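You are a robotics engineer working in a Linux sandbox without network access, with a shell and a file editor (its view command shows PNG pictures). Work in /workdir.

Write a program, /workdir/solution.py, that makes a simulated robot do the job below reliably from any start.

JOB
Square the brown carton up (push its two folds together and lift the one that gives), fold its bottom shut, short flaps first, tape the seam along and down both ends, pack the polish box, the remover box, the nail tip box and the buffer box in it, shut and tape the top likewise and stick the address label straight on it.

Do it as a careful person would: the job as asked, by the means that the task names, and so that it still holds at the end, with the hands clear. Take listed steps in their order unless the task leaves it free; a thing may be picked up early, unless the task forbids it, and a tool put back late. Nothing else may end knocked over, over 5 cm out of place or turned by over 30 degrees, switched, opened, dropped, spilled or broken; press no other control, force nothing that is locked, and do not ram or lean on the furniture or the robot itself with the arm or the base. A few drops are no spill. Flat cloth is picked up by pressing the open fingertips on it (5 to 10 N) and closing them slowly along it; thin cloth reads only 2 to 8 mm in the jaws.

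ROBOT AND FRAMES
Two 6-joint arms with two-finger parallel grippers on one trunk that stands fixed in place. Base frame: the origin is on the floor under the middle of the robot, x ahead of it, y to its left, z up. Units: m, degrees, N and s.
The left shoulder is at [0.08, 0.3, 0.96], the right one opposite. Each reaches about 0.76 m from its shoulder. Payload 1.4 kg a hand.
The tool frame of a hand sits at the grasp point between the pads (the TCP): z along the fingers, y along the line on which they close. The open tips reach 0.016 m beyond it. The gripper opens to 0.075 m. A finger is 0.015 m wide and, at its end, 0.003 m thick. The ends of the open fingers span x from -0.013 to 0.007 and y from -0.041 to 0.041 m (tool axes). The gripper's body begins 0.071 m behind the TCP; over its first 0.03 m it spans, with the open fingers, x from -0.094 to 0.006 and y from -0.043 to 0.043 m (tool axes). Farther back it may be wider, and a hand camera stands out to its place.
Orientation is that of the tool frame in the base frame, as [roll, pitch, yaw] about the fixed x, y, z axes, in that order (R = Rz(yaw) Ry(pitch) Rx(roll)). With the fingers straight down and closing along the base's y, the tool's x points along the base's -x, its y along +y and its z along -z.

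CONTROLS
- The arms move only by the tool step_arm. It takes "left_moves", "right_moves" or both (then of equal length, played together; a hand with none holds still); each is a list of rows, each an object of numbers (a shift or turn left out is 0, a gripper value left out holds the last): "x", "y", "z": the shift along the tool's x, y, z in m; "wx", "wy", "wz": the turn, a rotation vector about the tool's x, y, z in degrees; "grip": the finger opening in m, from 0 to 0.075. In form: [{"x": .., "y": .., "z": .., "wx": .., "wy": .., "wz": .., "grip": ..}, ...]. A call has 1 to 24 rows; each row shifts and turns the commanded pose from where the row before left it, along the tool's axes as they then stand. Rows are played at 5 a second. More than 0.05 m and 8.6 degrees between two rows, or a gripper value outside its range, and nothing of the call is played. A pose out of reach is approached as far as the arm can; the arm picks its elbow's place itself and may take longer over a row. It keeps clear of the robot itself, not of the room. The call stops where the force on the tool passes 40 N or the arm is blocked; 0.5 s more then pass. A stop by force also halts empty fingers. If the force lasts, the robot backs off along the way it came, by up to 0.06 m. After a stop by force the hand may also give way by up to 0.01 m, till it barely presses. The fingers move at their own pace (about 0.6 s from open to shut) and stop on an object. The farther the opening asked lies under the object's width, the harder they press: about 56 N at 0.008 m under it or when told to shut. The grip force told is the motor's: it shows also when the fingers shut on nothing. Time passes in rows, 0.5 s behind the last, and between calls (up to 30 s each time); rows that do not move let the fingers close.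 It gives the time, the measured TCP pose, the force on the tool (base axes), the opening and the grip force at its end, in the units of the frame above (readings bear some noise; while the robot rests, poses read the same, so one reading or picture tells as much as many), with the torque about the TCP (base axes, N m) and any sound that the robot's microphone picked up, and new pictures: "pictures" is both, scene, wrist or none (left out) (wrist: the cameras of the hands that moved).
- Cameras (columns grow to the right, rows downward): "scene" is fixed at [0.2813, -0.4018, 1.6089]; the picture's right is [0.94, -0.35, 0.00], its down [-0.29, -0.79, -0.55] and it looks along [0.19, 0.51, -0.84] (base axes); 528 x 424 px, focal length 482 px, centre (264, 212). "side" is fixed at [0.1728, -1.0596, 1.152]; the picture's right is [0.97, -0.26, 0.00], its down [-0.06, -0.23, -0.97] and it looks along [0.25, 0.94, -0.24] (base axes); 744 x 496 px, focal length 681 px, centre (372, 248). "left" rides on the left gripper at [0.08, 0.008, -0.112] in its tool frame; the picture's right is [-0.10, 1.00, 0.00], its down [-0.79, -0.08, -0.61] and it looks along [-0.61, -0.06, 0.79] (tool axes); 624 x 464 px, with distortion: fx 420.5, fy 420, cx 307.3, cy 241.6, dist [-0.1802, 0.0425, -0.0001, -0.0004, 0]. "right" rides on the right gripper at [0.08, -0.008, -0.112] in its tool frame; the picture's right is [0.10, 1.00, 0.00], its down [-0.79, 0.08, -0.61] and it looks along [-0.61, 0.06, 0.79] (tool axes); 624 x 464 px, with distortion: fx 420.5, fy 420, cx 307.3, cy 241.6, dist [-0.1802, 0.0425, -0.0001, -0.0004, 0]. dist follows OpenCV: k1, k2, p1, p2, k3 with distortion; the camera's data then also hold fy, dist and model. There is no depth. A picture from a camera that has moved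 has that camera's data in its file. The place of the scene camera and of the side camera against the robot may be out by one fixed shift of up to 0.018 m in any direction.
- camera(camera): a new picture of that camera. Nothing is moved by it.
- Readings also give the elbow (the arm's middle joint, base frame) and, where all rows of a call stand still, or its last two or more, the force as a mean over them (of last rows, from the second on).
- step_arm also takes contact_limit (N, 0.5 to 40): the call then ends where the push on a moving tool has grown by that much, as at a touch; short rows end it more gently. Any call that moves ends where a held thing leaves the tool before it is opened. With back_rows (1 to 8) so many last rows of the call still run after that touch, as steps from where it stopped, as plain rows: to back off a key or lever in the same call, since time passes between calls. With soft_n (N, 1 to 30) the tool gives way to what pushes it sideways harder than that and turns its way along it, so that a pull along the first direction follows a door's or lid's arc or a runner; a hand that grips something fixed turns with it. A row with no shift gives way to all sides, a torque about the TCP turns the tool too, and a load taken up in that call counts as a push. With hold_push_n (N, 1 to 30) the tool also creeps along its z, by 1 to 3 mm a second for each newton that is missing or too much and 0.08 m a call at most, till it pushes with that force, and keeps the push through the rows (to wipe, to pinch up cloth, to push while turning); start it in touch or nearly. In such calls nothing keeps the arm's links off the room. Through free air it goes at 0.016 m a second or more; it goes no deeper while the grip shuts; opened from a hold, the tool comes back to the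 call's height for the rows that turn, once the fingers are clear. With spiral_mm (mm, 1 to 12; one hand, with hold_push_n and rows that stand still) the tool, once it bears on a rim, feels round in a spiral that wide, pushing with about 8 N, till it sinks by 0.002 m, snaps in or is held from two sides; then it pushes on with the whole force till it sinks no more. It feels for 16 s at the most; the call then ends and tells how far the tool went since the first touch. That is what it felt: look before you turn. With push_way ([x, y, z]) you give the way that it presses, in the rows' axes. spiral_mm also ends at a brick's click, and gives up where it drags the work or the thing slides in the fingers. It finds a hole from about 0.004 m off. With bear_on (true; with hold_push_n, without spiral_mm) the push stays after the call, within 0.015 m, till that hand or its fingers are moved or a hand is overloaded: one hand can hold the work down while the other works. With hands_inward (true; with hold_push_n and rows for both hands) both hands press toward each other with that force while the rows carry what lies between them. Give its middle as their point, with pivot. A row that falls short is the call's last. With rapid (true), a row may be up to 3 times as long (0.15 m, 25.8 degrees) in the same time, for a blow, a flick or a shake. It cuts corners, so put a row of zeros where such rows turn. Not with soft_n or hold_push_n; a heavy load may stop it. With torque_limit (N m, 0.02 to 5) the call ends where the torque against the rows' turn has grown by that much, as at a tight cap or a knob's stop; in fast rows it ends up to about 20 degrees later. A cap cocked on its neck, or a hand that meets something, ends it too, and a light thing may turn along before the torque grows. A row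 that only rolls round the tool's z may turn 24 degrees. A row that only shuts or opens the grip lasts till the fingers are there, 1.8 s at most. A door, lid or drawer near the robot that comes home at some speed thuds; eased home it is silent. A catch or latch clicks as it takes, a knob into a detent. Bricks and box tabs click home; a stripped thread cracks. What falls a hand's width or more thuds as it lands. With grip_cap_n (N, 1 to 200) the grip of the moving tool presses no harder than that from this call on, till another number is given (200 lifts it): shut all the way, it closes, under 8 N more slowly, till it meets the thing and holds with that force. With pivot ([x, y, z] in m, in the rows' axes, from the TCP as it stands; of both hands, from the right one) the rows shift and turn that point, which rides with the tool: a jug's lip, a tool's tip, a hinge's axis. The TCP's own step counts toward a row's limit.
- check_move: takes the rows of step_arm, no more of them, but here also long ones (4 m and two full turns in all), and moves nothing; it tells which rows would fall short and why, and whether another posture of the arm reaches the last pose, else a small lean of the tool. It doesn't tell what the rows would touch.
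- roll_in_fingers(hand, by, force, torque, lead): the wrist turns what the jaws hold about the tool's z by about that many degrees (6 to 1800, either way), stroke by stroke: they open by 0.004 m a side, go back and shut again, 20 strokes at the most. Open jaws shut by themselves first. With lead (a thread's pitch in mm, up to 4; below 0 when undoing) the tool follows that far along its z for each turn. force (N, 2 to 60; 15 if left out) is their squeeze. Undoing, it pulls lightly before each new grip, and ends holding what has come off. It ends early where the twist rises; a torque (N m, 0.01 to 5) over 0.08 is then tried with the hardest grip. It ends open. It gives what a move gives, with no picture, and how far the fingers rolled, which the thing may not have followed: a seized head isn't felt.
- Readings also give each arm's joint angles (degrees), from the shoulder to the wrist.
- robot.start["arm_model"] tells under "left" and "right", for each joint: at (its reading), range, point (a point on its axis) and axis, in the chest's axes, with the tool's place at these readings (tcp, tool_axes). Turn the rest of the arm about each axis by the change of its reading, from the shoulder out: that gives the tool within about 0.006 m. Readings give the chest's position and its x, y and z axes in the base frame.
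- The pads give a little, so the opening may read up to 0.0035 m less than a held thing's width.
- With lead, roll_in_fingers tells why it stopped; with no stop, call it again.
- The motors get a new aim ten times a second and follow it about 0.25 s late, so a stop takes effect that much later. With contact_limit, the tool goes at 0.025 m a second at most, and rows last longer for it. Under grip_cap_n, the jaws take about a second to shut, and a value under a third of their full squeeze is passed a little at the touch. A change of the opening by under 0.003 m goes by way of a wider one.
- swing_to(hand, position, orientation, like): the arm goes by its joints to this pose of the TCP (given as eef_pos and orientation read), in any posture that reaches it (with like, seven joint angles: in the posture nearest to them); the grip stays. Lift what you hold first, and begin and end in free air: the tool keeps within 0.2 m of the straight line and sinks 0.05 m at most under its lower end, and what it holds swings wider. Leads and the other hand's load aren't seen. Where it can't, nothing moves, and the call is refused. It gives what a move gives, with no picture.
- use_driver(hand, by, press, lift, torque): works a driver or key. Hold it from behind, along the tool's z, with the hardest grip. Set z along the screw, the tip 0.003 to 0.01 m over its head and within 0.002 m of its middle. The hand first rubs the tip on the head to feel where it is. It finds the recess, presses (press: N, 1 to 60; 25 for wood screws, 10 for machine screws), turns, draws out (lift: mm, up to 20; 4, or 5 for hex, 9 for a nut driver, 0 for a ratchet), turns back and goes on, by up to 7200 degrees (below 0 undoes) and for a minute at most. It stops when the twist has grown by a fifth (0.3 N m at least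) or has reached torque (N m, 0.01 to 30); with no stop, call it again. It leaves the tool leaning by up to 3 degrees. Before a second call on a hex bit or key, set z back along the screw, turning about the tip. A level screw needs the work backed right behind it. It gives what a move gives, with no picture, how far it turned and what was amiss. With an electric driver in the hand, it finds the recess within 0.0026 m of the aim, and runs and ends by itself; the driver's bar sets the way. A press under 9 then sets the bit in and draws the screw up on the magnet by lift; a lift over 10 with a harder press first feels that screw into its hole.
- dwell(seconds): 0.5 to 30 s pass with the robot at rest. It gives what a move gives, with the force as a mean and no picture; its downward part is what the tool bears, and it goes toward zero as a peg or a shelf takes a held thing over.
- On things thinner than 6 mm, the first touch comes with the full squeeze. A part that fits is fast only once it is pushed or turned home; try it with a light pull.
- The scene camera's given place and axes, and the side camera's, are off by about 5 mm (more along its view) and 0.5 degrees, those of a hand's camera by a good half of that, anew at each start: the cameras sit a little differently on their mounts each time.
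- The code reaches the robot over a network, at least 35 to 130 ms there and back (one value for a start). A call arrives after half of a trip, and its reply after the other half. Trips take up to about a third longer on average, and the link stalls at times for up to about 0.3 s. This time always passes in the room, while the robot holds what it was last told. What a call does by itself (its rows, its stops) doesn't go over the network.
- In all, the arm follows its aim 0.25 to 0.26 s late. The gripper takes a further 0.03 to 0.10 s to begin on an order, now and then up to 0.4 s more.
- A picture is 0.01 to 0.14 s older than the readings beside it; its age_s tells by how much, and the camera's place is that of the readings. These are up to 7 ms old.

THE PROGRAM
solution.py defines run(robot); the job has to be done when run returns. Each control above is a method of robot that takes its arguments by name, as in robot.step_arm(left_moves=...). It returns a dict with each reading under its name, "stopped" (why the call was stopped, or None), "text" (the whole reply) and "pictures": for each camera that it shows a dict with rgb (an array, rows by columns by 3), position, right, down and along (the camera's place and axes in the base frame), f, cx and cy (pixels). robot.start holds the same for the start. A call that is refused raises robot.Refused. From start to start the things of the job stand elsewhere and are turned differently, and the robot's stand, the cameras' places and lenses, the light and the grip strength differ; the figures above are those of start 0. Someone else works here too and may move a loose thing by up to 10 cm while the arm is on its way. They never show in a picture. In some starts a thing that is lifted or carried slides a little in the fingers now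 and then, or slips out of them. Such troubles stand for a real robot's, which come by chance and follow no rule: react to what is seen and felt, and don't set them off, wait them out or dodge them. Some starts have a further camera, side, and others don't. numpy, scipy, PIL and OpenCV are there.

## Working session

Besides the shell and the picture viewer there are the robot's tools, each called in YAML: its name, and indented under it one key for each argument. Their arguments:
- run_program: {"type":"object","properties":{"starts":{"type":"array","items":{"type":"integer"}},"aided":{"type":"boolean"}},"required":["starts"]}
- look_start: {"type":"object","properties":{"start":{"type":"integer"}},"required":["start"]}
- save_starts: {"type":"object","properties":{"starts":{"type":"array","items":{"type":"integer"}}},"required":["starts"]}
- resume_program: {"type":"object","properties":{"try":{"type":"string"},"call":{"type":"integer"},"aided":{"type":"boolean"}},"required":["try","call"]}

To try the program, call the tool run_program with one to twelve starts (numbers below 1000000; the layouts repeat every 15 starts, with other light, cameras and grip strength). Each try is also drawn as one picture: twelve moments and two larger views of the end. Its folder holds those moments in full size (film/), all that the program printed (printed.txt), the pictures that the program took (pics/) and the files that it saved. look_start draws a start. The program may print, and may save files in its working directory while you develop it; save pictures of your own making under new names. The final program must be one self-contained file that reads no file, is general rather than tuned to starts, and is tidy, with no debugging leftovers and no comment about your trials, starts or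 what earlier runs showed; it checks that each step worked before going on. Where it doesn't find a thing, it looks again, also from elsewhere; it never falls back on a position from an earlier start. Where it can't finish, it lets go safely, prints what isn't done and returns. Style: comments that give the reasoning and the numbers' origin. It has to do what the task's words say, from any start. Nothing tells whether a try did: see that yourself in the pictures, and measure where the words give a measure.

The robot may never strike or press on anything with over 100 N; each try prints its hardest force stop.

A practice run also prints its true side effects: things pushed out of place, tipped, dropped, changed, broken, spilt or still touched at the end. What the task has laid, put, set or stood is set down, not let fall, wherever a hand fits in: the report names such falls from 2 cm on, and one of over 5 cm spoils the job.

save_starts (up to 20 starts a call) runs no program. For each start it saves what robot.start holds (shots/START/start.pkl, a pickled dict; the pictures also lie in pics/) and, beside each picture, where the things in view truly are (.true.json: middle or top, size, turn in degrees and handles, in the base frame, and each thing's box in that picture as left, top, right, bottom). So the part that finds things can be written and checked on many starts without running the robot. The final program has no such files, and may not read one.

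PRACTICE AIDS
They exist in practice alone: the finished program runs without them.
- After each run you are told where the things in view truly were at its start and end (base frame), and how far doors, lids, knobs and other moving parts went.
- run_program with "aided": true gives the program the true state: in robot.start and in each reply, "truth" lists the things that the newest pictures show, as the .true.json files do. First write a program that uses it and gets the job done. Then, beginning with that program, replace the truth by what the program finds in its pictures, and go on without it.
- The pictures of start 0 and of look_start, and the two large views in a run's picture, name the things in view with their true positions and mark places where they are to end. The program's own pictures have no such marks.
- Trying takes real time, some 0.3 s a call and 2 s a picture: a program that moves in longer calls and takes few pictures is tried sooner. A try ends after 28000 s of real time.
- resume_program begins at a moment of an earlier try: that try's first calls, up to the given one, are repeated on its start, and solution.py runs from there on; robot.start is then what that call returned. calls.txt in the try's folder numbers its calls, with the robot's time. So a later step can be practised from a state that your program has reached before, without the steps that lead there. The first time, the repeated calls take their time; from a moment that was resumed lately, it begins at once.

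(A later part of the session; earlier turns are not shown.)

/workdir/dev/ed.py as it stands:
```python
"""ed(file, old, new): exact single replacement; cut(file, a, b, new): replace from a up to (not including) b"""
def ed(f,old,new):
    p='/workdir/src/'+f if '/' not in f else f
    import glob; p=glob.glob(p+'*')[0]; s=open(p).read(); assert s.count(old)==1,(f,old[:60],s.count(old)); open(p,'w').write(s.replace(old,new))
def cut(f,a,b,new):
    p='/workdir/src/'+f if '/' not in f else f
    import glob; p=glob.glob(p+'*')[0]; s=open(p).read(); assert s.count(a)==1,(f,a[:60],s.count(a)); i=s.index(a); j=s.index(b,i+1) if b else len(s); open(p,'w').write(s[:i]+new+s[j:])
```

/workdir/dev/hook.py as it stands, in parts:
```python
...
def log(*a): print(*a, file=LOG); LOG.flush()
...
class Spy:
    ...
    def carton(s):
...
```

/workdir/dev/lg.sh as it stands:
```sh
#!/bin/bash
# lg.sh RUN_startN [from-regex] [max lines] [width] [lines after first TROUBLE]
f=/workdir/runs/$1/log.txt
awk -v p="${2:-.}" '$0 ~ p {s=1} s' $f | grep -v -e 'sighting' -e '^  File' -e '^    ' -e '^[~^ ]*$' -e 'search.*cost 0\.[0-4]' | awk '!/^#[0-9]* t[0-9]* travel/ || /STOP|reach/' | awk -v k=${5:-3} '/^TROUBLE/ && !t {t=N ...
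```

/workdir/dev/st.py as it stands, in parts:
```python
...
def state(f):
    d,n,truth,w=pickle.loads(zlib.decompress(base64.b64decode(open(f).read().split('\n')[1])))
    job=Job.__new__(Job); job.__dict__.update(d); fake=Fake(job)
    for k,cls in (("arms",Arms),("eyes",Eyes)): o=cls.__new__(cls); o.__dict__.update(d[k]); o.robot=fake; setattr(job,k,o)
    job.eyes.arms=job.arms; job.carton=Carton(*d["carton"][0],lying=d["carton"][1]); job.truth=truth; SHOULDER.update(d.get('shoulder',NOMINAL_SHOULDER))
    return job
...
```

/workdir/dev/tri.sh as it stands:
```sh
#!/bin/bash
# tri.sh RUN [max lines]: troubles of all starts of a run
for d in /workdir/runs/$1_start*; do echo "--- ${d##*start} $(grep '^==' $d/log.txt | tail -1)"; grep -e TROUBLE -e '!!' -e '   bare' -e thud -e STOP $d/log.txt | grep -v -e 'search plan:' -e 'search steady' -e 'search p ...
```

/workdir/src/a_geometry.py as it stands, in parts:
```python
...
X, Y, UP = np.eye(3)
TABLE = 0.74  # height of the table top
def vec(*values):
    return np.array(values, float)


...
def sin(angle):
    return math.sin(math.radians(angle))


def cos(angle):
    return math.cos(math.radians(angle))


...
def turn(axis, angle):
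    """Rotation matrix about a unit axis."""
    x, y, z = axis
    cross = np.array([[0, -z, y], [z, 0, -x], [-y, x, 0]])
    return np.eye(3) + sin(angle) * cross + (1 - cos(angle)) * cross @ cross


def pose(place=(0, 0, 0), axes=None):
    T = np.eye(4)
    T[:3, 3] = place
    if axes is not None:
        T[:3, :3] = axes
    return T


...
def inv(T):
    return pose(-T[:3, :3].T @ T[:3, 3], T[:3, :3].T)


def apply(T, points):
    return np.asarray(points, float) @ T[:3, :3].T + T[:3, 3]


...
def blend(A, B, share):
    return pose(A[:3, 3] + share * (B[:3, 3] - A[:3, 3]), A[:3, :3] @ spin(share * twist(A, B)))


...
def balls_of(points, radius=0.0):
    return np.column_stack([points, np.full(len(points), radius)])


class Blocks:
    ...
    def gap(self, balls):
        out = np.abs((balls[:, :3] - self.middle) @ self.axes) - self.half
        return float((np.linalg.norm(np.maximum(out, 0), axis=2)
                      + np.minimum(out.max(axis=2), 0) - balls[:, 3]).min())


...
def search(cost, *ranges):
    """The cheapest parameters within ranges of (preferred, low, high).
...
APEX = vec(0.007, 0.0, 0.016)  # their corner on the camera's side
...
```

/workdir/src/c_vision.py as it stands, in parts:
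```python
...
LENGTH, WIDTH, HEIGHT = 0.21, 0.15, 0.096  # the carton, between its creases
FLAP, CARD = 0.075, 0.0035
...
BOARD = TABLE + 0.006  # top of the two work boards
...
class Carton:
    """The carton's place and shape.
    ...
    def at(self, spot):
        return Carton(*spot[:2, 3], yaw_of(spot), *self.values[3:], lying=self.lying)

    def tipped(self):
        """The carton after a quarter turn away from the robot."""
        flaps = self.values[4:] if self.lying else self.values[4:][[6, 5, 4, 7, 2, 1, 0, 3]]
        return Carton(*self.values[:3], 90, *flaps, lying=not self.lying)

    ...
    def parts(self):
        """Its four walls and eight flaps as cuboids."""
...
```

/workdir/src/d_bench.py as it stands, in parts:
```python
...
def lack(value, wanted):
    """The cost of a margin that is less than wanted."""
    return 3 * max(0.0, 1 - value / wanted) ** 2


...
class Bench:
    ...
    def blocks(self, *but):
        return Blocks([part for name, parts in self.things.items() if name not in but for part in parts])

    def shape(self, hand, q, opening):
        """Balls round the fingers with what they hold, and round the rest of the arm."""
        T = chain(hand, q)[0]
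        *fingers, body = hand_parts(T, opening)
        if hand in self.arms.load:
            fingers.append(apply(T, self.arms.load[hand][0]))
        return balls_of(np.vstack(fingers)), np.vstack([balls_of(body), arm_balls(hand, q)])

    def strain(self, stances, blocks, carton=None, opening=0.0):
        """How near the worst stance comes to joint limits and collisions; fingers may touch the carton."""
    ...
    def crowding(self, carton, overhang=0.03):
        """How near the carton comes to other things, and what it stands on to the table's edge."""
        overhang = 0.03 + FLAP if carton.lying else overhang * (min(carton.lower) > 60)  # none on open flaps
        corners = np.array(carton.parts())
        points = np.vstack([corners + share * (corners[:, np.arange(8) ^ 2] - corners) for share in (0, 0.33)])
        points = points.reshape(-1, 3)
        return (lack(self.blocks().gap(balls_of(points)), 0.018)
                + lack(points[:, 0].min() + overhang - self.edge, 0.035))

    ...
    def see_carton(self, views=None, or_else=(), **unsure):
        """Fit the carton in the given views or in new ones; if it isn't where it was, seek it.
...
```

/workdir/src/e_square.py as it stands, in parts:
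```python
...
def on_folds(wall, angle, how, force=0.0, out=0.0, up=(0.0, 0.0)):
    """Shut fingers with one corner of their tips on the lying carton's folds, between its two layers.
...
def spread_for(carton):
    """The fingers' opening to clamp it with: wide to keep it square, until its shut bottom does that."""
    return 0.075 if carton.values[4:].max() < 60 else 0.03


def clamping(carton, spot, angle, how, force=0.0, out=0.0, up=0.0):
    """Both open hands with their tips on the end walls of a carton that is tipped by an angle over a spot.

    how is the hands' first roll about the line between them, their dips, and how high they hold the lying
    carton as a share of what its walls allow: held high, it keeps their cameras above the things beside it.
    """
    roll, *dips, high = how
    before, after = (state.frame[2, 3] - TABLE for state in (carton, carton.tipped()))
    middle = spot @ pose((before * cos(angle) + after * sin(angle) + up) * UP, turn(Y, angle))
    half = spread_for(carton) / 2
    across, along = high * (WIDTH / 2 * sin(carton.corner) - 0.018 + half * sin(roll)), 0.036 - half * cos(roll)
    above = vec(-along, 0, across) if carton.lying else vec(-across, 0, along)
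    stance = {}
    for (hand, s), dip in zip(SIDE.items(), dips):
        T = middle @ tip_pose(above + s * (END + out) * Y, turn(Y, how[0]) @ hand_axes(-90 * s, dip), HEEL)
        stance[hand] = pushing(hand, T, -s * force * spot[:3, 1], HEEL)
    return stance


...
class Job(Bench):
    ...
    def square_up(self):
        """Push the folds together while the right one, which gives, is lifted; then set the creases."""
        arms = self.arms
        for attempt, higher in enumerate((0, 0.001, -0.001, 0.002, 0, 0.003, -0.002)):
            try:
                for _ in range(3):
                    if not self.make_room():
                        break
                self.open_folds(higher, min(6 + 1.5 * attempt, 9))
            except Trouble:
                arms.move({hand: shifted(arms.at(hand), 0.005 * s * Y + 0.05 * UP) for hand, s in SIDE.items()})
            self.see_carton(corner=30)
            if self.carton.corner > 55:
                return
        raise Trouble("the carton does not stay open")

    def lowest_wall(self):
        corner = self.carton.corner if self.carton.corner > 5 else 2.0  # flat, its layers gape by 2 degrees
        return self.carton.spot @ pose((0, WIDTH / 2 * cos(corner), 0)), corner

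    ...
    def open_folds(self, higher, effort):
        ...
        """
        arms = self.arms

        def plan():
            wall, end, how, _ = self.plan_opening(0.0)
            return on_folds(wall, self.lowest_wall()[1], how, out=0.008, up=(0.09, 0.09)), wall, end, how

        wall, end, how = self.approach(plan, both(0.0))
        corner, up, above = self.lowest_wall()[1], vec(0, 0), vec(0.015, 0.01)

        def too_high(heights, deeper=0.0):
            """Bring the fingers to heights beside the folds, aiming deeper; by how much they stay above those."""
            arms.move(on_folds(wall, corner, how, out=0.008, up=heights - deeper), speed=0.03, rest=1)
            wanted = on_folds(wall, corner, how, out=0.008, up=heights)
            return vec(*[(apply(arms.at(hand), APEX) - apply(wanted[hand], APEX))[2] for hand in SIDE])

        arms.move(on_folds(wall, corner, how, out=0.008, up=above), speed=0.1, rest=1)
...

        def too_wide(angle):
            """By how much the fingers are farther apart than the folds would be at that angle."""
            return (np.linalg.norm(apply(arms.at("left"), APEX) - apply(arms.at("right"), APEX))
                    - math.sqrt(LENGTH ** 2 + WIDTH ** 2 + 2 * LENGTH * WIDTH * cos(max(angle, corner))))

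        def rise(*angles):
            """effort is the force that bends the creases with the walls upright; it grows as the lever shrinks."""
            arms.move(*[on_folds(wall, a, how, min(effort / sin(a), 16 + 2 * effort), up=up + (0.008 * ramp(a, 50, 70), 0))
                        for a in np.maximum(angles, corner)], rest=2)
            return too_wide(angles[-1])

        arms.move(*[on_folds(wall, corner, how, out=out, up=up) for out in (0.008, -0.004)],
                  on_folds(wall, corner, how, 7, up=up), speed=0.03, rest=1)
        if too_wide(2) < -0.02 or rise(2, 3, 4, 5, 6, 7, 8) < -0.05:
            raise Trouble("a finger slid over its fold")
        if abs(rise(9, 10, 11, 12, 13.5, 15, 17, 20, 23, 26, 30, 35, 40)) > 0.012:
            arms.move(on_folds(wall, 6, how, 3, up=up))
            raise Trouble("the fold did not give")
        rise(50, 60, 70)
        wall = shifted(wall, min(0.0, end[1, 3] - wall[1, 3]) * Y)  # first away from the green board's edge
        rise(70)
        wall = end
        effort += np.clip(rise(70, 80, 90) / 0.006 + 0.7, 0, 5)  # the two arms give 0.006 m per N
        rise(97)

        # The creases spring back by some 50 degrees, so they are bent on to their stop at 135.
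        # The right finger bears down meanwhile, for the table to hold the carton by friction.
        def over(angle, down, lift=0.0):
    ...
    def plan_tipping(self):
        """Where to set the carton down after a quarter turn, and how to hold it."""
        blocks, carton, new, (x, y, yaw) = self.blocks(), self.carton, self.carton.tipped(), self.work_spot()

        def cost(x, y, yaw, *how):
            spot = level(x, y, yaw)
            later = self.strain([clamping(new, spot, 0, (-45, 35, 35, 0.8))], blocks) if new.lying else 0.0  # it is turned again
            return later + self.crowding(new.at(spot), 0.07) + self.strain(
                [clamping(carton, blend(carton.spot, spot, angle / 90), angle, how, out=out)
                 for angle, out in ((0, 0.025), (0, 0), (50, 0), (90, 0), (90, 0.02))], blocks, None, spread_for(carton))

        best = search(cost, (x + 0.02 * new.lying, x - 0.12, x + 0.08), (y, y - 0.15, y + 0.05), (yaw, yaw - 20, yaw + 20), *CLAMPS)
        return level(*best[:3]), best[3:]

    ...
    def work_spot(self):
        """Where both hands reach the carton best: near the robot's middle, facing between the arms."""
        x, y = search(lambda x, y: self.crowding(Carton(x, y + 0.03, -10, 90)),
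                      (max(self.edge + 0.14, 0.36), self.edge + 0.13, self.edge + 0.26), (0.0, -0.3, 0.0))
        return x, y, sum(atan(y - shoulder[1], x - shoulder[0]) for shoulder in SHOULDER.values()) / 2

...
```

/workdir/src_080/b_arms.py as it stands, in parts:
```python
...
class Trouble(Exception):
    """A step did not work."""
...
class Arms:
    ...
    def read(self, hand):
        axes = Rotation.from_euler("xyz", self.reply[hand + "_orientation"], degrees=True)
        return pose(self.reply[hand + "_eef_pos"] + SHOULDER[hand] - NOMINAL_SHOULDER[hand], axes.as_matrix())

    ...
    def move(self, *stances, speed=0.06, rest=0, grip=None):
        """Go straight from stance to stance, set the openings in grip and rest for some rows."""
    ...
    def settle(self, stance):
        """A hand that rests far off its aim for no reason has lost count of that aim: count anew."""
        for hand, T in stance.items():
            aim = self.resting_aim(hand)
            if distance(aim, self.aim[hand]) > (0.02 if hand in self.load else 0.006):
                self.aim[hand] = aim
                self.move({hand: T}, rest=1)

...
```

```bash
cd /workdir; cp -r src src_082; dev/tri.sh 082 7 | cut -c1-115
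```

```text
--- 46 == clear_hands (call 643)
 search plan_tipping:1501 0.432 -0.0848 -1.62 -60.7 38 35.9 1 cost 13.57 !! 12.3s
 search shutting_spot:1592 0.49 -0.106 -12.6 0.00229 0.318 cost 1.53 !! 9.0s
 search plan_tipping:1501 0.419 -0.103 -5.75 -71.7 38 22.1 1 cost 2.59 !! 12.0s
 search shutting_spot:1592 0.471 -0.125 -15.1 2.01 4.61 cost 2.12 !! 9.0s
 search choose:837 2.16 cost 1.64 !! 0.4s
 search choose:837 5.47 cost 2.02 !! 0.6s
 bare 0.121 [0.679 0.722 0.638] [0.452 0.412 0.503]
--- 47 == stand_bottom_up (call 109)
TROUBLE open_folds:1452 the fold did not give
TROUBLE open_folds:1452 the fold did not give
 search plan_tipping:1501 0.426 -0.0285 -0.307 -63.6 31 19.3 -1 cost 6.10 !! 14.1s
TROUBLE carry:1518 the carton is not between the fingers
 search plan_tipping:1501 0.449 -0.0297 -1.77 -65.2 15.4 19.9 -1 cost 4.10 !! 13.1s
 search plan_tipping:1501 0.441 -0.029 -0.324 -67.6 33.6 20.9 -0.859 cost 4.09 !! 12.6s
#137 t303 follow:865 L[.468 .146 .815] e[2 -3 8] F[0 0 0] w75 R[.454 -.271 .825] e[2 -2 19] F[-2 2 5] w75 STOP 6 (r
--- 48 == stand_bottom_up (call 71)
 search plan_tipping:1501 0.264 -0.0136 -0.859 -35.6 37.7 38 1 cost 2.78 !! 7.6s
TROUBLE see_carton:996 the carton does not look as it should
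--- 49 == job.tape_seam( ) (call 438)
TROUBLE open_folds:1452 the fold did not give
#512 t1048 let_gun_down:1768 R[.471 -.462 .933] e[57 -8 87] F[-2 0 2] w22 G(20 -1 3 a-24) STOP 23 (right hand): the
TROUBLE let_gun_down:1768 23 (right hand): the force on the tool passed its limit at 50 N (the readings are fro
--- 50 == clear_hands (call 1183)
TROUBLE take_gun:1763 the gun does not swivel between the fingers
#340 t710 let_gun_down:1768 R[.45 -.58 .785] e[-1 -2 19] F[-2 2 5] w15 G(0 1 18 a67) STOP 8 (right hand): the held 
TROUBLE let_gun_down:1768 8 (right hand): the held thing left the tool
TROUBLE take_gun:1763 the gun does not swivel between the fingers
TROUBLE take_gun:1763 the gun does not swivel between the fingers
#1037 t2152 take_gun:1754 R[.456 -.568 .779] e[-113 11 -175] F[-2 0 1] w22 G(7 -1 4 a62) STOP 4 (right hand): the h
#1038 t2155 take_gun:1754 L[.406 -.034 .847] e[10 -23 21] F[-1 2 6] w52 R[.519 -.573 .908] e[-86 7 -72] F[0 0 0] w1
--- 52 == clear_hands (call 878)
TROUBLE open_folds:1449 a finger slid over its fold
TROUBLE open_folds:1449 a finger slid over its fold
#207 t424 take_gun:1754 R[.607 -.515 .981] e[-1 -1 -17] F[-2 1 0] w22 G(-2 -1 18 a-61) STOP 10 (right hand): the ar
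#210 t428 let_gun_down:1767 R[.607 -.515 .981] e[0 0 0] F[0 0 0] w22 G(-1 -1 18 a-60) STOP 4 (right hand): the arm 
#231 t474 take_gun:1754 R[.607 -.523 .98 ] e[-1 -2 -18] F[0 -1 0] w22 G(-1 -0 19 a-60) STOP 10 (right hand): the ar
#232 t476 take_gun:1755 R[.607 -.525 .98 ] e[0 -2 0] F[0 1 1] w22 G(-0 -1 18 a-60) STOP 4 (right hand): the arm was
#234 t478 let_gun_down:1767 R[.607 -.525 .98 ] e[0 0 0] F[0 1 0] w22 G(-0 -1 18 a-60) STOP 4 (right hand): the arm 
--- 53 == clear_hands (call 696)
#411 t872 follow:865 L[.35 . .803] e[-2 0 1] F[-1 1 0] w28 STOP 20 (left hand): the held thing left the tool
TROUBLE follow:865 20 (left hand): the held thing left the tool
 search plan_labelling:2144 0.311 -0.149 37.4 71.5 50.1 82.3 70.4 cost 1.71 !! 5.4s
 search look_at:928 -64 75.6 -0.0167 0.303 cost 1.71 !! 0.8s
 search look_at:928 -64.4 75.9 -0.643 0.303 cost 1.86 !! 0.7s
 search choose:837 76.3 58 cost 3.27 !! 0.3s
--- 55 == clear_hands (call 622)
#290 t578 follow:865 L[.433 .312 .859] e[33 306 49] F[0 0 0] w23 STOP 10 (left hand): the held thing left the tool
TROUBLE follow:865 10 (left hand): the held thing left the tool
--- 56 == clear_hands (call 718)
 search plan_tipping:1501 0.381 -0.119 -12.6 -54.7 15 38 0.866 cost 2.34 !! 7.5s
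#351 t768 follow:865 R[.354 -.097 .998] e[13 60 47] F[-1 -2 -2] w32 heard: thud
TROUBLE follow:865 9 (right hand): the held thing left the tool
 search choose:837 94.2 42.2 cost 2.86 !! 0.2s
--- 57 == clear_hands (call 628)
#274 t575 follow:865 R[.346 -.152 1.069] e[13 26 117] F[-1 -1 -2] w26 STOP 10 (right hand): the held thing left the
TROUBLE follow:865 10 (right hand): the held thing left the tool
 search look_at:928 -68.4 60 -0.585 0.5 cost 23.93 !! 0.9s
 search plan_labelling:2144 0.472 -0.166 -67.3 68.9 49.9 25 70 cost 4.20 !! 6.9s
--- 58 == pack (call 240)
TROUBLE set_down:2029 the polish box slipped out of the fingers
TROUBLE plan:2005 the hand can't get at the polish box
TROUBLE plan:2005 the hand can't get at the polish box
TROUBLE plan:2005 the hand can't get at the polish box
TROUBLE plan:2005 the hand can't get at the polish box
TROUBLE pack:2110 the polish box is not in the carton
--- 59 == clear_hands (call 552)
```

```bash
cd /workdir; dev/lg.sh 082_start47 '^== survey' 90 170 22 | tail -n +17 | grep -v 'seek.*m0*\.[0-7]' | cut -c1-165 | tail -42
```

```text
 fit43 seek:1096 yellow m1.00 .504 .303 2.0 true ([.507, .301, .759], -178.0)
 fit44 find_label:1145 white m0.94 .556 .195 -87.4 true ([.56, .193, .821], -178.0)
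#44 follow:864 R[.379 -.384 1.059] | C[.525 -.165 .745] y-0 p1 w2 
#45 follow:865 R[.384 -.428 .99 ] w75 | C[.525 -.165 .746] y0 p1 w2 
 fit45 seek:1096 red m0.95 .427 -.474 -.6 true ([.44, -.472, .775], .0)
 fit46 seek:1096 red m0.95 .427 -.474 -.8 true ([.44, -.472, .775], .0)
 fit47 seek:1096 red m1.00 .443 -.474 179.4 true ([.44, -.472, .775], .0)
== square_up (call 46)
#47 follow:864 L[.497 .064 .909] w75 R[.482 -.373 .917] w75 | C[.525 -.165 .746] y-0 p1 w2 
#48 follow:865 L[.505 .027 .835] R[.504 -.357 .838] 
 fit48 fit_carton:962 card m1.00 .521 -.165 -.3 true C[ .525 -.165 .746] y-0 p1 w2
#52 open_folds:1428 L[.506 .027 .76 ] R[.505 -.357 .761] 
#53 open_folds:1431 L[.506 .027 .76 ] R[.505 -.357 .761] 
#54 open_folds:1431 L[.505 .026 .742] e[0 -1 4] F[-1 0 8] R[.505 -.355 .74 ] F[-3 -1 8] | C[.525 -.165 .746] y-0 p0 w2 
#55 open_folds:1433 L[.504 .027 .743] R[.504 -.354 .747] 
#56 open_folds:1446 L[.505 .013 .746] e[-4 17 -7] F[1 6 2] R[.502 -.344 .746] e[3 -17 -5] F[0 -5 0] | C[.524 -.165 .747] y-0 p-0 w2 
#57 open_folds:1448 L[.509 .005 .751] e[-3 74 -39] F[2 23 0] R[.493 -.336 .759] e[15 -64 -23] F[1 -25 0] | C[.524 -.166 .754] y-3 p-0 r-1 w2 
#58 open_folds:1450 L[.507 .019 .746] e[-2 21 -8] F[0 7 2] R[.5 -.326 .83 ] e[6 -29 -7] F[2 -9 2] | C[.524 -.154 .788] y-1 p-0 r-13 w2 
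#59 open_folds:1451 L[.506 .016 .746] e[-1 7 -3] R[.5 -.344 .756] e[-2 -6 -4] | C[.524 -.164 .749] y-1 p0 r-1 w2 
TROUBLE open_folds:1452 the fold did not give
#60 square_up:1347 L[.505 .021 .795] R[.499 -.35 .803] | C[.524 -.165 .746] y-1 p-0 w2 
#61 follow:864 L[.466 .005 .856] R[.471 -.331 .867] 
#62 follow:865 L[.425 .003 .924] w75 R[.436 -.315 .942] w75 
 fit49 fit_carton:962 card m0.98 .522 -.166 -1.1 1.8 true C[ .524 -.165 .746] y-1 p-0 w2
#66 follow:864 L[.467 .009 .877] w75 R[.47 -.335 .886] w75 
#67 follow:865 L[.509 .025 .835] R[.502 -.357 .839] | C[.524 -.166 .746] y-1 p-1 r1 w2 
 fit50 fit_carton:962 card m1.00 .522 -.166 -.9 true C[ .524 -.166 .746] y-1 p-1 r1 w2
#71 open_folds:1428 L[.512 .024 .762] R[.503 -.358 .759] | C[.524 -.165 .746] y-1 p-1 w2 
#72 open_folds:1431 L[.512 .024 .762] R[.503 -.358 .759] 
#73 open_folds:1431 L[.51 .024 .741] e[0 -2 5] F[-2 2 9] R[.503 -.357 .74 ] F[-1 -2 10] | C[.524 -.166 .746] y-1 p-1 w2 
#74 open_folds:1433 L[.51 .023 .743] R[.502 -.356 .745] e[-2 1 -4] | C[.524 -.165 .746] y-1 p-0 w2 
#75 open_folds:1446 L[.51 .012 .745] e[-3 18 -8] F[-1 6 0] R[.5 -.345 .747] e[2 -16 -5] F[-1 -5 0] | C[.523 -.166 .747] y-1 p0 w2 
#76 open_folds:1448 L[.512 .003 .75 ] e[-1 80 -44] F[1 25 -1] R[.492 -.337 .758] e[16 -70 -28] F[-1 -26 -1] | C[.522 -.167 .754] y-3 p1 r-1 w2 
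#77 open_folds:1450 L[.514 .017 .744] e[0 27 -12] F[2 7 2] R[.495 -.326 .829] e[4 -32 -8] F[0 -12 2] | C[.522 -.155 .788] y-3 p-0 r-13 w2 
#78 open_folds:1451 L[.512 .015 .745] e[0 8 -3] R[.501 -.345 .758] e[0 -5 -3] | C[.524 -.164 .753] y-1 p1 r-2 w2 
TROUBLE open_folds:1452 the fold did not give
#79 square_up:1347 L[.512 .02 .793] R[.5 -.348 .805] | C[.523 -.165 .746] y-1 p-1 r1 w2 
#80 follow:864 L[.472 .01 .854] R[.47 -.33 .869] | C[.523 -.165 .746] y-1 p-0 w2 
#81 follow:865 L[.425 .008 .924] w75 R[.432 -.318 .943] w75 
 fit51 fit_carton:962 card m0.98 .522 -.166 -1.5 1.6 true C[ .523 -.165 .746] y-1 p-0 w2
#85 follow:864 L[.468 .013 .876] w75 R[.467 -.335 .887] w75 
#86 follow:865 L[.515 .024 .836] R[.502 -.357 .839] | C[.523 -.165 .746] y-1 p-1 r1 w2 
```

```bash
cd /workdir; dev/lg.sh 082_start47 '^#90 ' 32 150 99 | grep -v follow | cut -c1-150; grep -h 'seek.* red m' runs/082_start*/log.txt | awk '{w=$7; if (w>90||w<-90) print $4}' | sort | tail -4 | xargs
```

```text
#90 open_folds:1428 L[.513 .025 .762] R[.503 -.359 .756] e[-1 -2 -4] 
#91 open_folds:1431 L[.513 .025 .762] R[.503 -.359 .756] e[-1 -2 -4] 
#92 open_folds:1431 L[.513 .024 .741] e[-2 -2 5] F[-4 4 9] R[.504 -.357 .74 ] F[-1 0 9] | C[.523 -.165 .746] y-1 p-1 w2 
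#93 open_folds:1433 L[.513 .024 .743] R[.504 -.357 .743] e[-1 0 -4] 
#94 open_folds:1446 L[.514 .012 .745] e[-2 17 -8] F[-2 6 1] R[.501 -.345 .744] e[1 -16 -6] F[-2 -5 -1] | C[.523 -.166 .748] y-1 p0 r1 w2 
#95 open_folds:1448 L[.519 .001 .752] e[5 86 -49] F[3 28 -1] R[.489 -.335 .756] e[14 -76 -33] F[-1 -28 0] | C[.522 -.168 .754] y-4 p2 w2 
#96 open_folds:1450 L[.518 .017 .745] e[0 32 -14] F[3 8 1] R[.496 -.325 .826] e[5 -35 -9] F[0 -11 2] | C[.523 -.154 .788] y-3 p-0 r-13 w2 
#97 open_folds:1453 L[.516 .038 .744] e[0 29 -12] F[2 9 -1] R[.502 -.291 .869] e[6 -43 -6] F[1 -15 5] | C[.525 -.128 .809] y-2 p-0 r-20 w2 
#98 open_folds:1455 L[.514 .028 .744] e[-2 45 -11] F[1 13 4] R[.5 -.301 .871] e[4 -28 -4] F[0 -10 3] | C[.523 -.136 .81 ] y-2 p-0 r-21 w2 
#99 open_folds:1457 L[.472 .028 .744] e[5 44 -11] F[2 15 1] R[.453 -.293 .88 ] e[6 -66 -6] F[-2 -22 8] | C[.479 -.135 .815] y-3 p-0 r-22 w2 
#100 open_folds:1458 L[.471 .038 .744] e[2 60 -14] F[4 19 6] R[.442 -.282 .875] e[0 -75 -6] F[-3 -24 9] | C[.472 -.124 .812] y-5 p0 r-21 w2 
#101 open_folds:1466 L[.451 .075 .776] e[-14 62 -16] F[3 15 -6] R[.426 -.263 .866] e[-8 -57 -8] F[-2 -18 4] | C[.454 -.095 .822] y-3 p2 r-15 w2 
#103 open_folds:1469 R[.403 -.178 .822] e[-43 -54 -16] F[-7 -14 1] | C[.446 -.008 .808] y-9 p11 r-4 w2 
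#104 open_folds:1470 R[.457 -.226 .939] | C[.463 -.03 .747] y-4 p-0 r2 w2 
 fit53 fit_carton:962 card m0.96 .460 -.028 -3.3 177.3 true C[ .463 -.031 .748] y-4 p-0 r2 w2
== stand_bottom_up (call 109)
 search plan_tipping:1501 .426 -.0285 -.307 -63.6 31 19.3 -1 cost 6.10 !!
 fit54 fit_carton:962 card m0.87 .457 -.028 -3.9 true C[ .463 -.031 .748] y-4 p-0 r3 w2
#115 carry:1516 L[.443 .07 .799] w75 R[.433 -.129 .796] w74 | C[.473 -.037 .748] y-2 p-2 r2 w2 
TROUBLE carry:1518 the carton is not between the fingers
#116 back_off:904 L[.443 .068 .799] w75 R[.433 -.13 .796] w74 
#117 back_off:908 L[.424 .116 .839] w75 R[.414 -.182 .83 ] w75 | C[.472 -.037 .748] y-2 p-1 r2 w2 
 fit55 fit_carton:962 card m0.47 .415 -.066 -2.6 59.1 -7.5 30.5 41.7 18.2 -.9 -14.8 true C[ .472 -.037 .748] y-2 p-1 r2 w2
 fit56 fit_carton:962 card m0.94 .470 -.034 -1.5 178.4 -5.4 -.0 -3.2 1.7 true C[ .472 -.037 .748] y-2 p-1 r2 w2
 search plan_tipping:1501 .449 -.0297 -1.77 -65.2 15.4 19.9 -1 cost 4.10 !!
m1.00 m1.00 m1.00 m1.00
```

```bash
cd /workdir; cat > dev/x23.py <<'E'
import re,glob,sys
for d in sorted(sum((glob.glob('/workdir/runs/%s_start*'%a) for a in sys.argv[1:]),[])):
    seq=[];out=[]; w=2; r=0
    for l in list(open(d+'/log.txt'))+['#0 t0 end']:
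        if not l.startswith('#'): continue
        m=re.search(r'\| C\[.*\] y\S+ p\S+ r(\S+) w(\d+)',l)
        if m: r,w=int(m.group(1)),int(m.group(2))
        if 'open_folds' in l.split()[2]:
            z=[float(x) for x in re.findall(r'[LR]\[\S+ +\S+ +([\d.]+) *\]',l)]; F=[int(x) for x in re.findall(r'F\[\S+ \S+ (\S+)\]',l)]
            if len(z)==2: seq.append((z,F,w,r))
        elif seq:
            i=min(range(min(len(seq),4)),key=lambda i:sum(seq[i][0])); new=int(d[14:17])>81
            if len(seq)>i+2+new:
                f=lambda k:'%d,%d'%tuple(round(1000*(x-.74)) for x in seq[k][0])
                out.append('%s(%d,%d) %s r%d %s w%d/%d'%(f(i),*seq[i][1],f(i+1) if new else '',seq[i][3],f(i+1+new),seq[i+2+new][2],seq[min(i+3+new,len(seq)-1)][2]))
            seq=[]
    print(d[14:].replace('_start','/'),' | '.join(out))
E
python3 dev/x23.py 080 082
```

```text
080/30 0,0(6,7)  r1 6,8 w7/37
080/31 3,0(14,6)  r0 9,8 w7/38
080/32 2,0(7,8)  r0 7,8 w8/36
080/33 0,-1(15,8)  r1 4,8 w8/38
080/35 0,0(7,7)  r1 5,9 w8/38
080/36 1,-1(8,14)  r0 4,8 w8/39
080/37 0,-2(7,3)  r0 5,4 w2/2 | 1,1(8,0)  r1 5,9 w8/36
080/39 1,-1(8,9)  r1 6,7 w9/38
080/41 1,1(7,12)  r1 6,9 w2/2 | 0,1(8,16)  r1 4,10 w8/38
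080/42 1,0(4,13)  r0 5,8 w7/38
080/43 1,-1(5,12)  r1 5,8 w7/38
080/44 1,-1(6,10)  r1 3,8 w8/38
082/46 2,0(17,8) 5,7 r1 8,9 w7/38
082/47 2,0(8,8) 3,7 r0 6,6 w2/2 | 1,0(9,10) 3,5 r0 5,7 w2/2 | 1,0(9,9) 3,3 r0 5,4 w2/2
082/48 0,-1(15,7) 3,7 r1 5,8 w8/38
082/49 0,-1(8,5) 2,6 r1 5,7 w2/2 | 0,-1(8,6) 3,5 r1 4,7 w8/36
082/50 1,-1(6,8) 3,6 r1 6,8 w8/38
082/52 0,-3(7,3) 2,2 r1 3,4 w10/36
082/53 -1,0(8,7) 1,6 r1 3,8 w8/37
082/55 0,0(7,6) 3,7 r1 3,8 w7/38
082/56 0,1(9,13) 3,8 r1 4,10 w7/38
082/57 1,0(6,14) 3,7 r0 5,9 w8/38
082/58 0,0(7,9) 2,6 r1 5,9 w7/39
082/59 1,0(6,8) 3,7 r1 6,10 w7/37
```

```bash
cd /workdir; cat > /tmp/e3.py <<'E'
exec(open('/workdir/dev/ed.py').read())
cut('e_','''        corner, up, above = self.lowest_wall()[1]''','''        def too_wide(angle):''','''        corner, wanted, above = self.lowest_wall()[1], vec(0, 0), vec(0.015, 0.01)

        def heights():
            """Of the fingertips above their folds."""
            return vec(*[(apply(arms.at(hand), APEX) - apply(T, APEX))[2] for hand, T in on_folds(wall, corner, how).items()])

        arms.move(on_folds(wall, corner, how, out=0.008, up=above), speed=0.1, rest=2)
        arms.settle(on_folds(wall, corner, how, out=0.008, up=above))
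        if corner == 2:
            table, lag = 0.0007 - vec(CARD, CARD + WIDTH * sin(2)), np.clip(heights() - above, 0, 0.006)
            arms.move(on_folds(wall, 2, how, out=0.008, up=table - 0.0045 - lag), speed=0.03, rest=1)
            felt = heights() - table
            wanted = np.clip(felt - (BOARD - TABLE) * (felt > 0.003), -0.004, 0.003) + (0, 0.001 + higher)  # it may be a board
        up = wanted - 0.001  # the tips rise a little as they take up the push
        for _ in range(3):
            arms.move(*[on_folds(wall, corner, how, out=out, up=up) for out in (0.008, -0.004)],
                      on_folds(wall, corner, how, 7, up=up), speed=0.03, rest=1)
            if not 0.0013 < np.abs(heights() - wanted).max() < 0.006:
                break
            up = up - 0.8 * (heights() - wanted)

''')
ed('e_','''        arms.move(*[on_folds(wall, corner, how, out=out, up=up) for out in (0.008, -0.004)],
                  on_folds(wall, corner, how, 7, up=up), speed=0.03, rest=1)
        if too_wide(2)''','''        if too_wide(2)''')
ed('e_','''        if abs(rise(9, 10, 11, 12, 13.5, 15, 17, 20, 23, 26, 30, 35, 40)) > 0.012:
            arms.move(on_folds(wall, 6, how, 3, up=up))
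            raise Trouble("the fold did not give")
        rise(50, 60, 70)
''','''        if abs(rise(9, 10, 11, 12, 13.5, 15, 17, 20, 23, 26, 30, 35, 40)) > 0.012 or rise(50, 60, 70) > 0.03:
            arms.move(on_folds(wall, 6, how, 3, up=up))
            raise Trouble("the fold did not give")
''')
ed('e_','(0, 0.001, -0.001, 0.002, 0, 0.003, -0.002)','(0, 0.0015, -0.001, 0.003, 0, -0.002, 0.001, -0.003, 0.002)')
ed('e_','''            self.see_carton(corner=30)
            if self.carton.corner > 55:''','''            self.see_carton(corner=30)
            if self.carton.corner > 150:  # its creases stop at 135; flat either way, it has the same outline
                self.carton = Carton(*self.carton.values[:3], 2, lying=True)
            if self.carton.corner > 55:''')
E
python3 /tmp/e3.py; dev/lg.sh 082_start48 '^#6[4-9] ' 24 175 1 | grep -v 'follow' | cut -c1-175; cat runs/082_start48/state_stand_bottom_up.txt | head -c 100; grep -h "seek.* red" runs/082_start48/log.txt | head -1
```

```text
#65 open_folds:1469 R[.379 -.115 .85 ] e[-2 3 9] F[0 -3 12] | C[.368 -.061 .797] y-2 p-0 w135 
#66 open_folds:1470 R[.373 -.228 .942] | C[.366 -.121 .818] y-2 p0 w85 
 fit48 fit_carton:962 card m0.99 .366 -.121 -2.1 85.0 true C[ .366 -.121 .818] y-2 p0 w85
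== stand_bottom_up (call 71)
 search plan_tipping:1501 .264 -.0136 -.859 -35.6 37.7 38 1 cost 2.78 !!
 fit49 fit_carton:962 card m0.93 .366 -.121 -3.1 true C[ .366 -.121 .818] y-2 p0 w85
#76 carry:1516 L[.365 -.012 .852] e[1 13 -13] F[0 6 0] w75 R[.356 -.231 .849] e[3 -12 -6] F[1 -6 0] w74 | C[.364 -.121 .819] y-2 p0 w89 
#77 carry:1520 L[.314 .074 .913] e[-4 8 -2] F[-1 6 4] w75 R[.31 -.147 .912] e[-5 -12 -3] F[1 -7 4] w75 | C[.289 -.038 .876] y-1 p46 w92 
#78 carry:1520 L[.293 .098 .884] e[-8 12 -3] F[-4 10 3] w75 R[.294 -.121 .895] e[-6 -7 8] F[3 -11 10] w74 | C[.274 -.019 .872] y-3 p38 r2 w106 rT-3 
#79 carry:1522 L[.29 .1 .873] e[-12 14 1] F[-3 12 4] w75 R[.291 -.121 .888] e[-10 -8 15] F[4 -14 13] w74 | C[.273 -.017 .868] y-3 p38 w104 rT-4 
#80 carry:1523 L[.296 .119 .866] w75 R[.29 -.147 .865] w75 | C[.272 -.033 .873] y-2 p36 w90 
 fit50 fit_carton:962 card m0.60 .273 -.026 3.1 82.4 -3.4 3.6 38.6 2.0 -29.1 -1.1 true C[ .277 -.033 .872] y1 p34 w86
 fit51 fit_carton:962 card m0.72 .248 -.050 6.7 80.0 2.1 .0 -28.1 1.4 true C[ .277 -.033 .872] y1 p34 w86
 fit52 fit_carton:962 card m0.58 .265 -.027 22.0 69.4 -13.0 7.1 34.1 3.1 7.0 -7.3 true C[ .277 -.033 .872] y1 p34 w86
 fit53 fit_carton:962 card m0.69 .250 -.043 1.4 79.0 -1.0 -3.3 -28.3 1.6 true C[ .277 -.033 .872] y1 p34 w86
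 fit54 fit_carton:962 card m0.52 .258 -.027 32.7 66.3 -32.6 -5.7 30.7 .2 -12.1 -12.5 true C[ .278 -.033 .872] y1 p33 w86
 fit55 fit_carton:962 card m0.62 .243 -.055 12.4 80.0 .0 -16.0 -21.7 -2.0 true C[ .278 -.033 .872] y1 p33 w86
   fit44 seek:1096<find_gun:1155 red m0.37 0.318 -0.453 18.6 0.0s true ([0.227, -0.466, 0.775], 2.0)cat: runs/082_start48/state_stand_bottom_up.txt: No such file or directory
```

```bash
cd /workdir; ls runs/082_start48/film | xargs; python3 - <<'E'
import cv2,glob,numpy as np
f=sorted(glob.glob('/workdir/runs/082_start48/film/*'))
ims=[cv2.imread(x) for x in f]; ims=[cv2.resize(i,(i.shape[1]*300//i.shape[0],300)) for i in ims]
cv2.imwrite('/workdir/v/a.png',np.hstack(ims[7:11]))
E
```

```text
00_0s.png 01_11s.png 02_30s.png 03_50s.png 04_64s.png 05_75s.png 06_95s.png 07_116s.png 08_136s.png 09_159s.png 10_175s.png 11_184s.png
```

View /workdir/v/a.png

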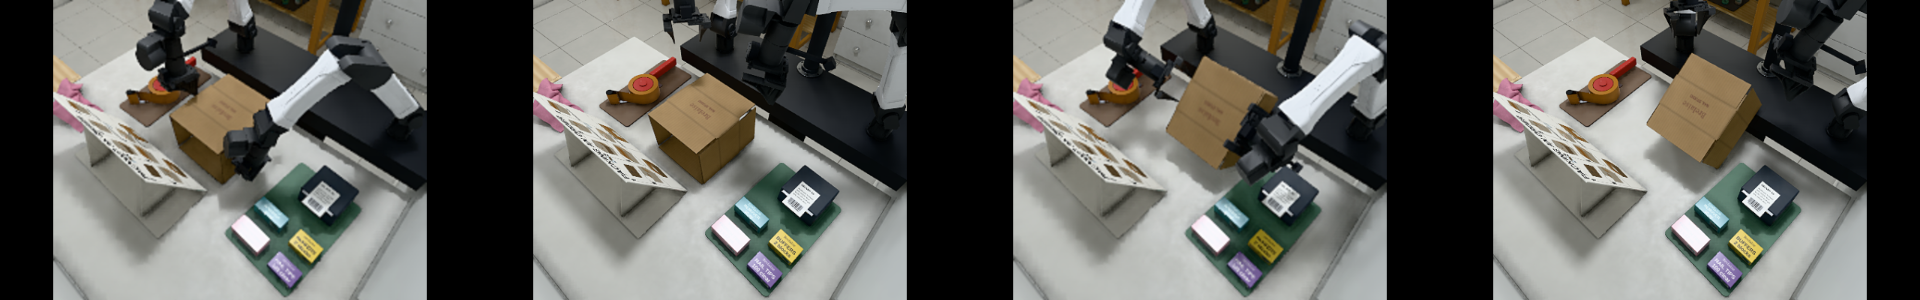

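```bash
cd /workdir; grep -n "^STAND" -B1 -A3 src/a_geometry.py; cat > /tmp/e3.py <<'E'
exec(open('/workdir/dev/ed.py').read())
ed('e_','''def clamping(carton, spot, angle''','''def tipping(carton, spot, angle, up=0.0):
    """The pose of the carton's middle when it is tipped by an angle over a spot."""
    before, after = (state.frame[2, 3] - TABLE for state in (carton, carton.tipped()))
    return spot @ pose((before * cos(angle) + after * sin(angle) + up) * UP, turn(Y, angle))


def clamping(carton, spot, angle''')
ed('e_','''    before, after = (state.frame[2, 3] - TABLE for state in (carton, carton.tipped()))
    middle = spot @ pose((before * cos(angle) + after * sin(angle) + up) * UP, turn(Y, angle))
    half = spread_for(carton) / 2
''','''    middle, half = tipping(carton, spot, angle, up), spread_for(carton) / 2
''')
ed('e_','''self.carton.tipped(), self.work_spot()

''','''self.carton.tipped(), self.work_spot()
        points = apply(inv(tipping(carton, carton.spot, 0)), carton.points())

''')
ed('e_','''            return later + self.crowding(new.at(spot), 0.07) + self.strain(''','''            swept = np.vstack([apply(tipping(carton, blend(carton.spot, spot, a / 90), a, 0.015), points) for a in (25, 45, 65)])
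            return later + lack(blocks.gap(balls_of(swept)), 0.012) + self.crowding(new.at(spot), 0.07) + self.strain(''')
ed('d_','''        corners = np.array(carton.parts())
        points = np.vstack([corners + share * (corners[:, np.arange(8) ^ 2] - corners) for share in (0, 0.33)])
        points = points.reshape(-1, 3)
''','''        points = carton.points()
''')
open('/workdir/src/c_vision.py','a').write('''
    def points(self):
        """The corners of its parts, and points between them along the creases."""
        corners = np.array(self.parts())
        return np.vstack([corners + share * (corners[:, np.arange(8) ^ 2] - corners) for share in (0, 0.33)]).reshape(-1, 3)
''')
E
python3 /tmp/e3.py; f() { dev/lg.sh $1 "$2" 999 400 999 | grep -e take_gun -e let_gun -e put_gun -e TROUBLE -e 'seek_gun' | sed -E 's/\| C\[[^]]*\]( [yprw]-?[0-9]+)*( [bflr][BT]-?[0-9]+| [BT]90)*//; s/L\[[^R]*R\[/R[/; s/stopped in row//; s/; the comm.*//; s/ true.*//' | head -$3 | cut -c1-140; }; f 082_start49 '^#50[5-9] ' 8; echo; f 082_start50 '^== tape_seam' 24; echo; f 082_start52 '^== tape_seam' 14
```

```text
195-# The robot's own platform and the pole behind it.
196:STAND = [cuboid(-0.2, 0.167, -0.48, 0.48, 0.81, 0.872), cuboid(-0.1, 0.0, -0.05, 0.05, 0.8, 2.0)]
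197-
198-
199-def hand_axes(heading, dip, roll=0.0):
#509 put_gun_back:1800 R[.569 -.456 1.005] e[-3 1 -21] F[1 0 -4] w22 G(-2 -1 17 a-61) 
#510 put_gun_back:1802 R[.565 -.454 .986] e[-4 1 -17] w22 G(-2 -2 16 a-62) 
#511 let_gun_down:1767 R[.564 -.454 .986] e[-4 1 -17] w22 G(-2 -2 17 a-62) 
#512 let_gun_down:1768 R[.471 -.462 .933] e[57 -8 87] w22 G(20 -1 3 a-24) STOP  23 (right hand): the force on the tool passed its limit at 5
TROUBLE let_gun_down:1768  23 (right hand): the force on the tool passed its limit at 50 N (the readings are fro

#134 take_gun:1750 R[.37 -.473 .769] w70  
#135 take_gun:1751 R[.37 -.473 .769] w22 G(-7 -1 -6 a65) 
#136 take_gun:1754 R[.488 -.477 .954] e[-5 2 -10] w22 G(-0 1 12 a-33)  
#137 take_gun:1754 R[.546 -.48 .983] e[-4 1 -14] w22 G(-5 1 17 a-61) 
#138 take_gun:1755 R[.547 -.48 .983] e[-3 1 -14] w22 G(-5 1 17 a-61) 
 fit57 take_gun:1757 red m0.84 -45.3 -.004 -.006
#140 let_gun_down:1767 R[.547 -.479 .983] e[-3 2 -14] w22 G(-5 1 17 a-61) 
#141 let_gun_down:1768 R[.391 -.478 .838] e[-4 -3 0] w22 G(0 1 1 a33)  
#142 let_gun_down:1768 R[.369 -.481 .769] e[-3 -8 4] F[-3 -3 8] w22 G(-4 1 -2 a68) 
#143 let_gun_down:1769 R[.37 -.48 .769] e[-2 -7 4] F[-4 -3 10] w22 G(-3 1 -1 a69) 
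#144 seek_gun:1783 R[.368 -.481 .77 ] w50 
#145 seek_gun:1784 R[.336 -.48 .859] w70  
#154 take_gun:1750 R[.375 -.485 .769] w70  
#155 take_gun:1751 R[.375 -.485 .768] w22 G(0 -2 -7 a64) 
#156 take_gun:1754 R[.494 -.487 .955] e[-4 3 -9] w22 G(3 1 15 a-34)  
#157 take_gun:1754 R[.552 -.489 .985] e[-4 3 -12] w22 G(-4 2 19 a-62) 
#158 take_gun:1755 R[.552 -.489 .985] e[-3 2 -12] w22 G(-5 1 18 a-62) 
 fit67 take_gun:1757 red m0.84 -47.2 -.002 -.005
#160 let_gun_down:1767 R[.552 -.489 .986] e[-3 2 -12] w22 G(-5 1 18 a-62) 
#161 let_gun_down:1768 R[.396 -.491 .838] e[-4 -4 0] w22 G(4 0 3 a34)  
#162 let_gun_down:1768 R[.375 -.494 .77 ] e[-2 -8 4] F[-4 -2 8] w22 G(-0 1 -1 a69) 
#163 let_gun_down:1769 R[.375 -.494 .77 ] e[-2 -8 4] F[-2 -2 7] w22 G(0 0 -0 a70) 
#164 seek_gun:1783 R[.373 -.493 .77 ] w50 
#165 seek_gun:1784 R[.341 -.492 .859] w70  

#204 take_gun:1750 R[.432 -.496 .768] w69  
#205 take_gun:1751 R[.432 -.497 .767] w22 G(2 -0 -8 a65) 
#206 take_gun:1754 R[.549 -.51 .954] e[-4 -1 -12] w22 G(4 -0 15 a-34) 
#207 take_gun:1754 R[.607 -.515 .981] e[-1 -1 -17] w22 G(-2 -1 18 a-61)  STOP  10 (right hand): the arm was blocked
#208 take_gun:1755 R[.607 -.516 .981] w22 G(-2 -1 18 a-60) 
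 fit73 take_gun:1757 red m0.90 -48.4 .000 -.004
#210 let_gun_down:1767 R[.607 -.515 .981] w22 G(-1 -1 18 a-60)  STOP  4 (right hand): the arm was blocked
#211 let_gun_down:1768 R[.46 -.505 .849] w22 G(11 1 3 a27)  
#212 let_gun_down:1768 R[.433 -.503 .769] e[-1 -5 4] F[-6 0 10] w22 G(6 1 -4 a66) 
#213 let_gun_down:1769 R[.433 -.503 .769] e[-1 -5 4] F[-5 -1 11] w22 G(6 1 -4 a66) 
#214 seek_gun:1783 R[.433 -.502 .769] w50 
#215 seek_gun:1784 R[.403 -.501 .859] w70 
#228 take_gun:1750 R[.434 -.504 .769] w70 
#229 take_gun:1751 R[.434 -.504 .768] w22 G(6 -1 -7 a64) 
```

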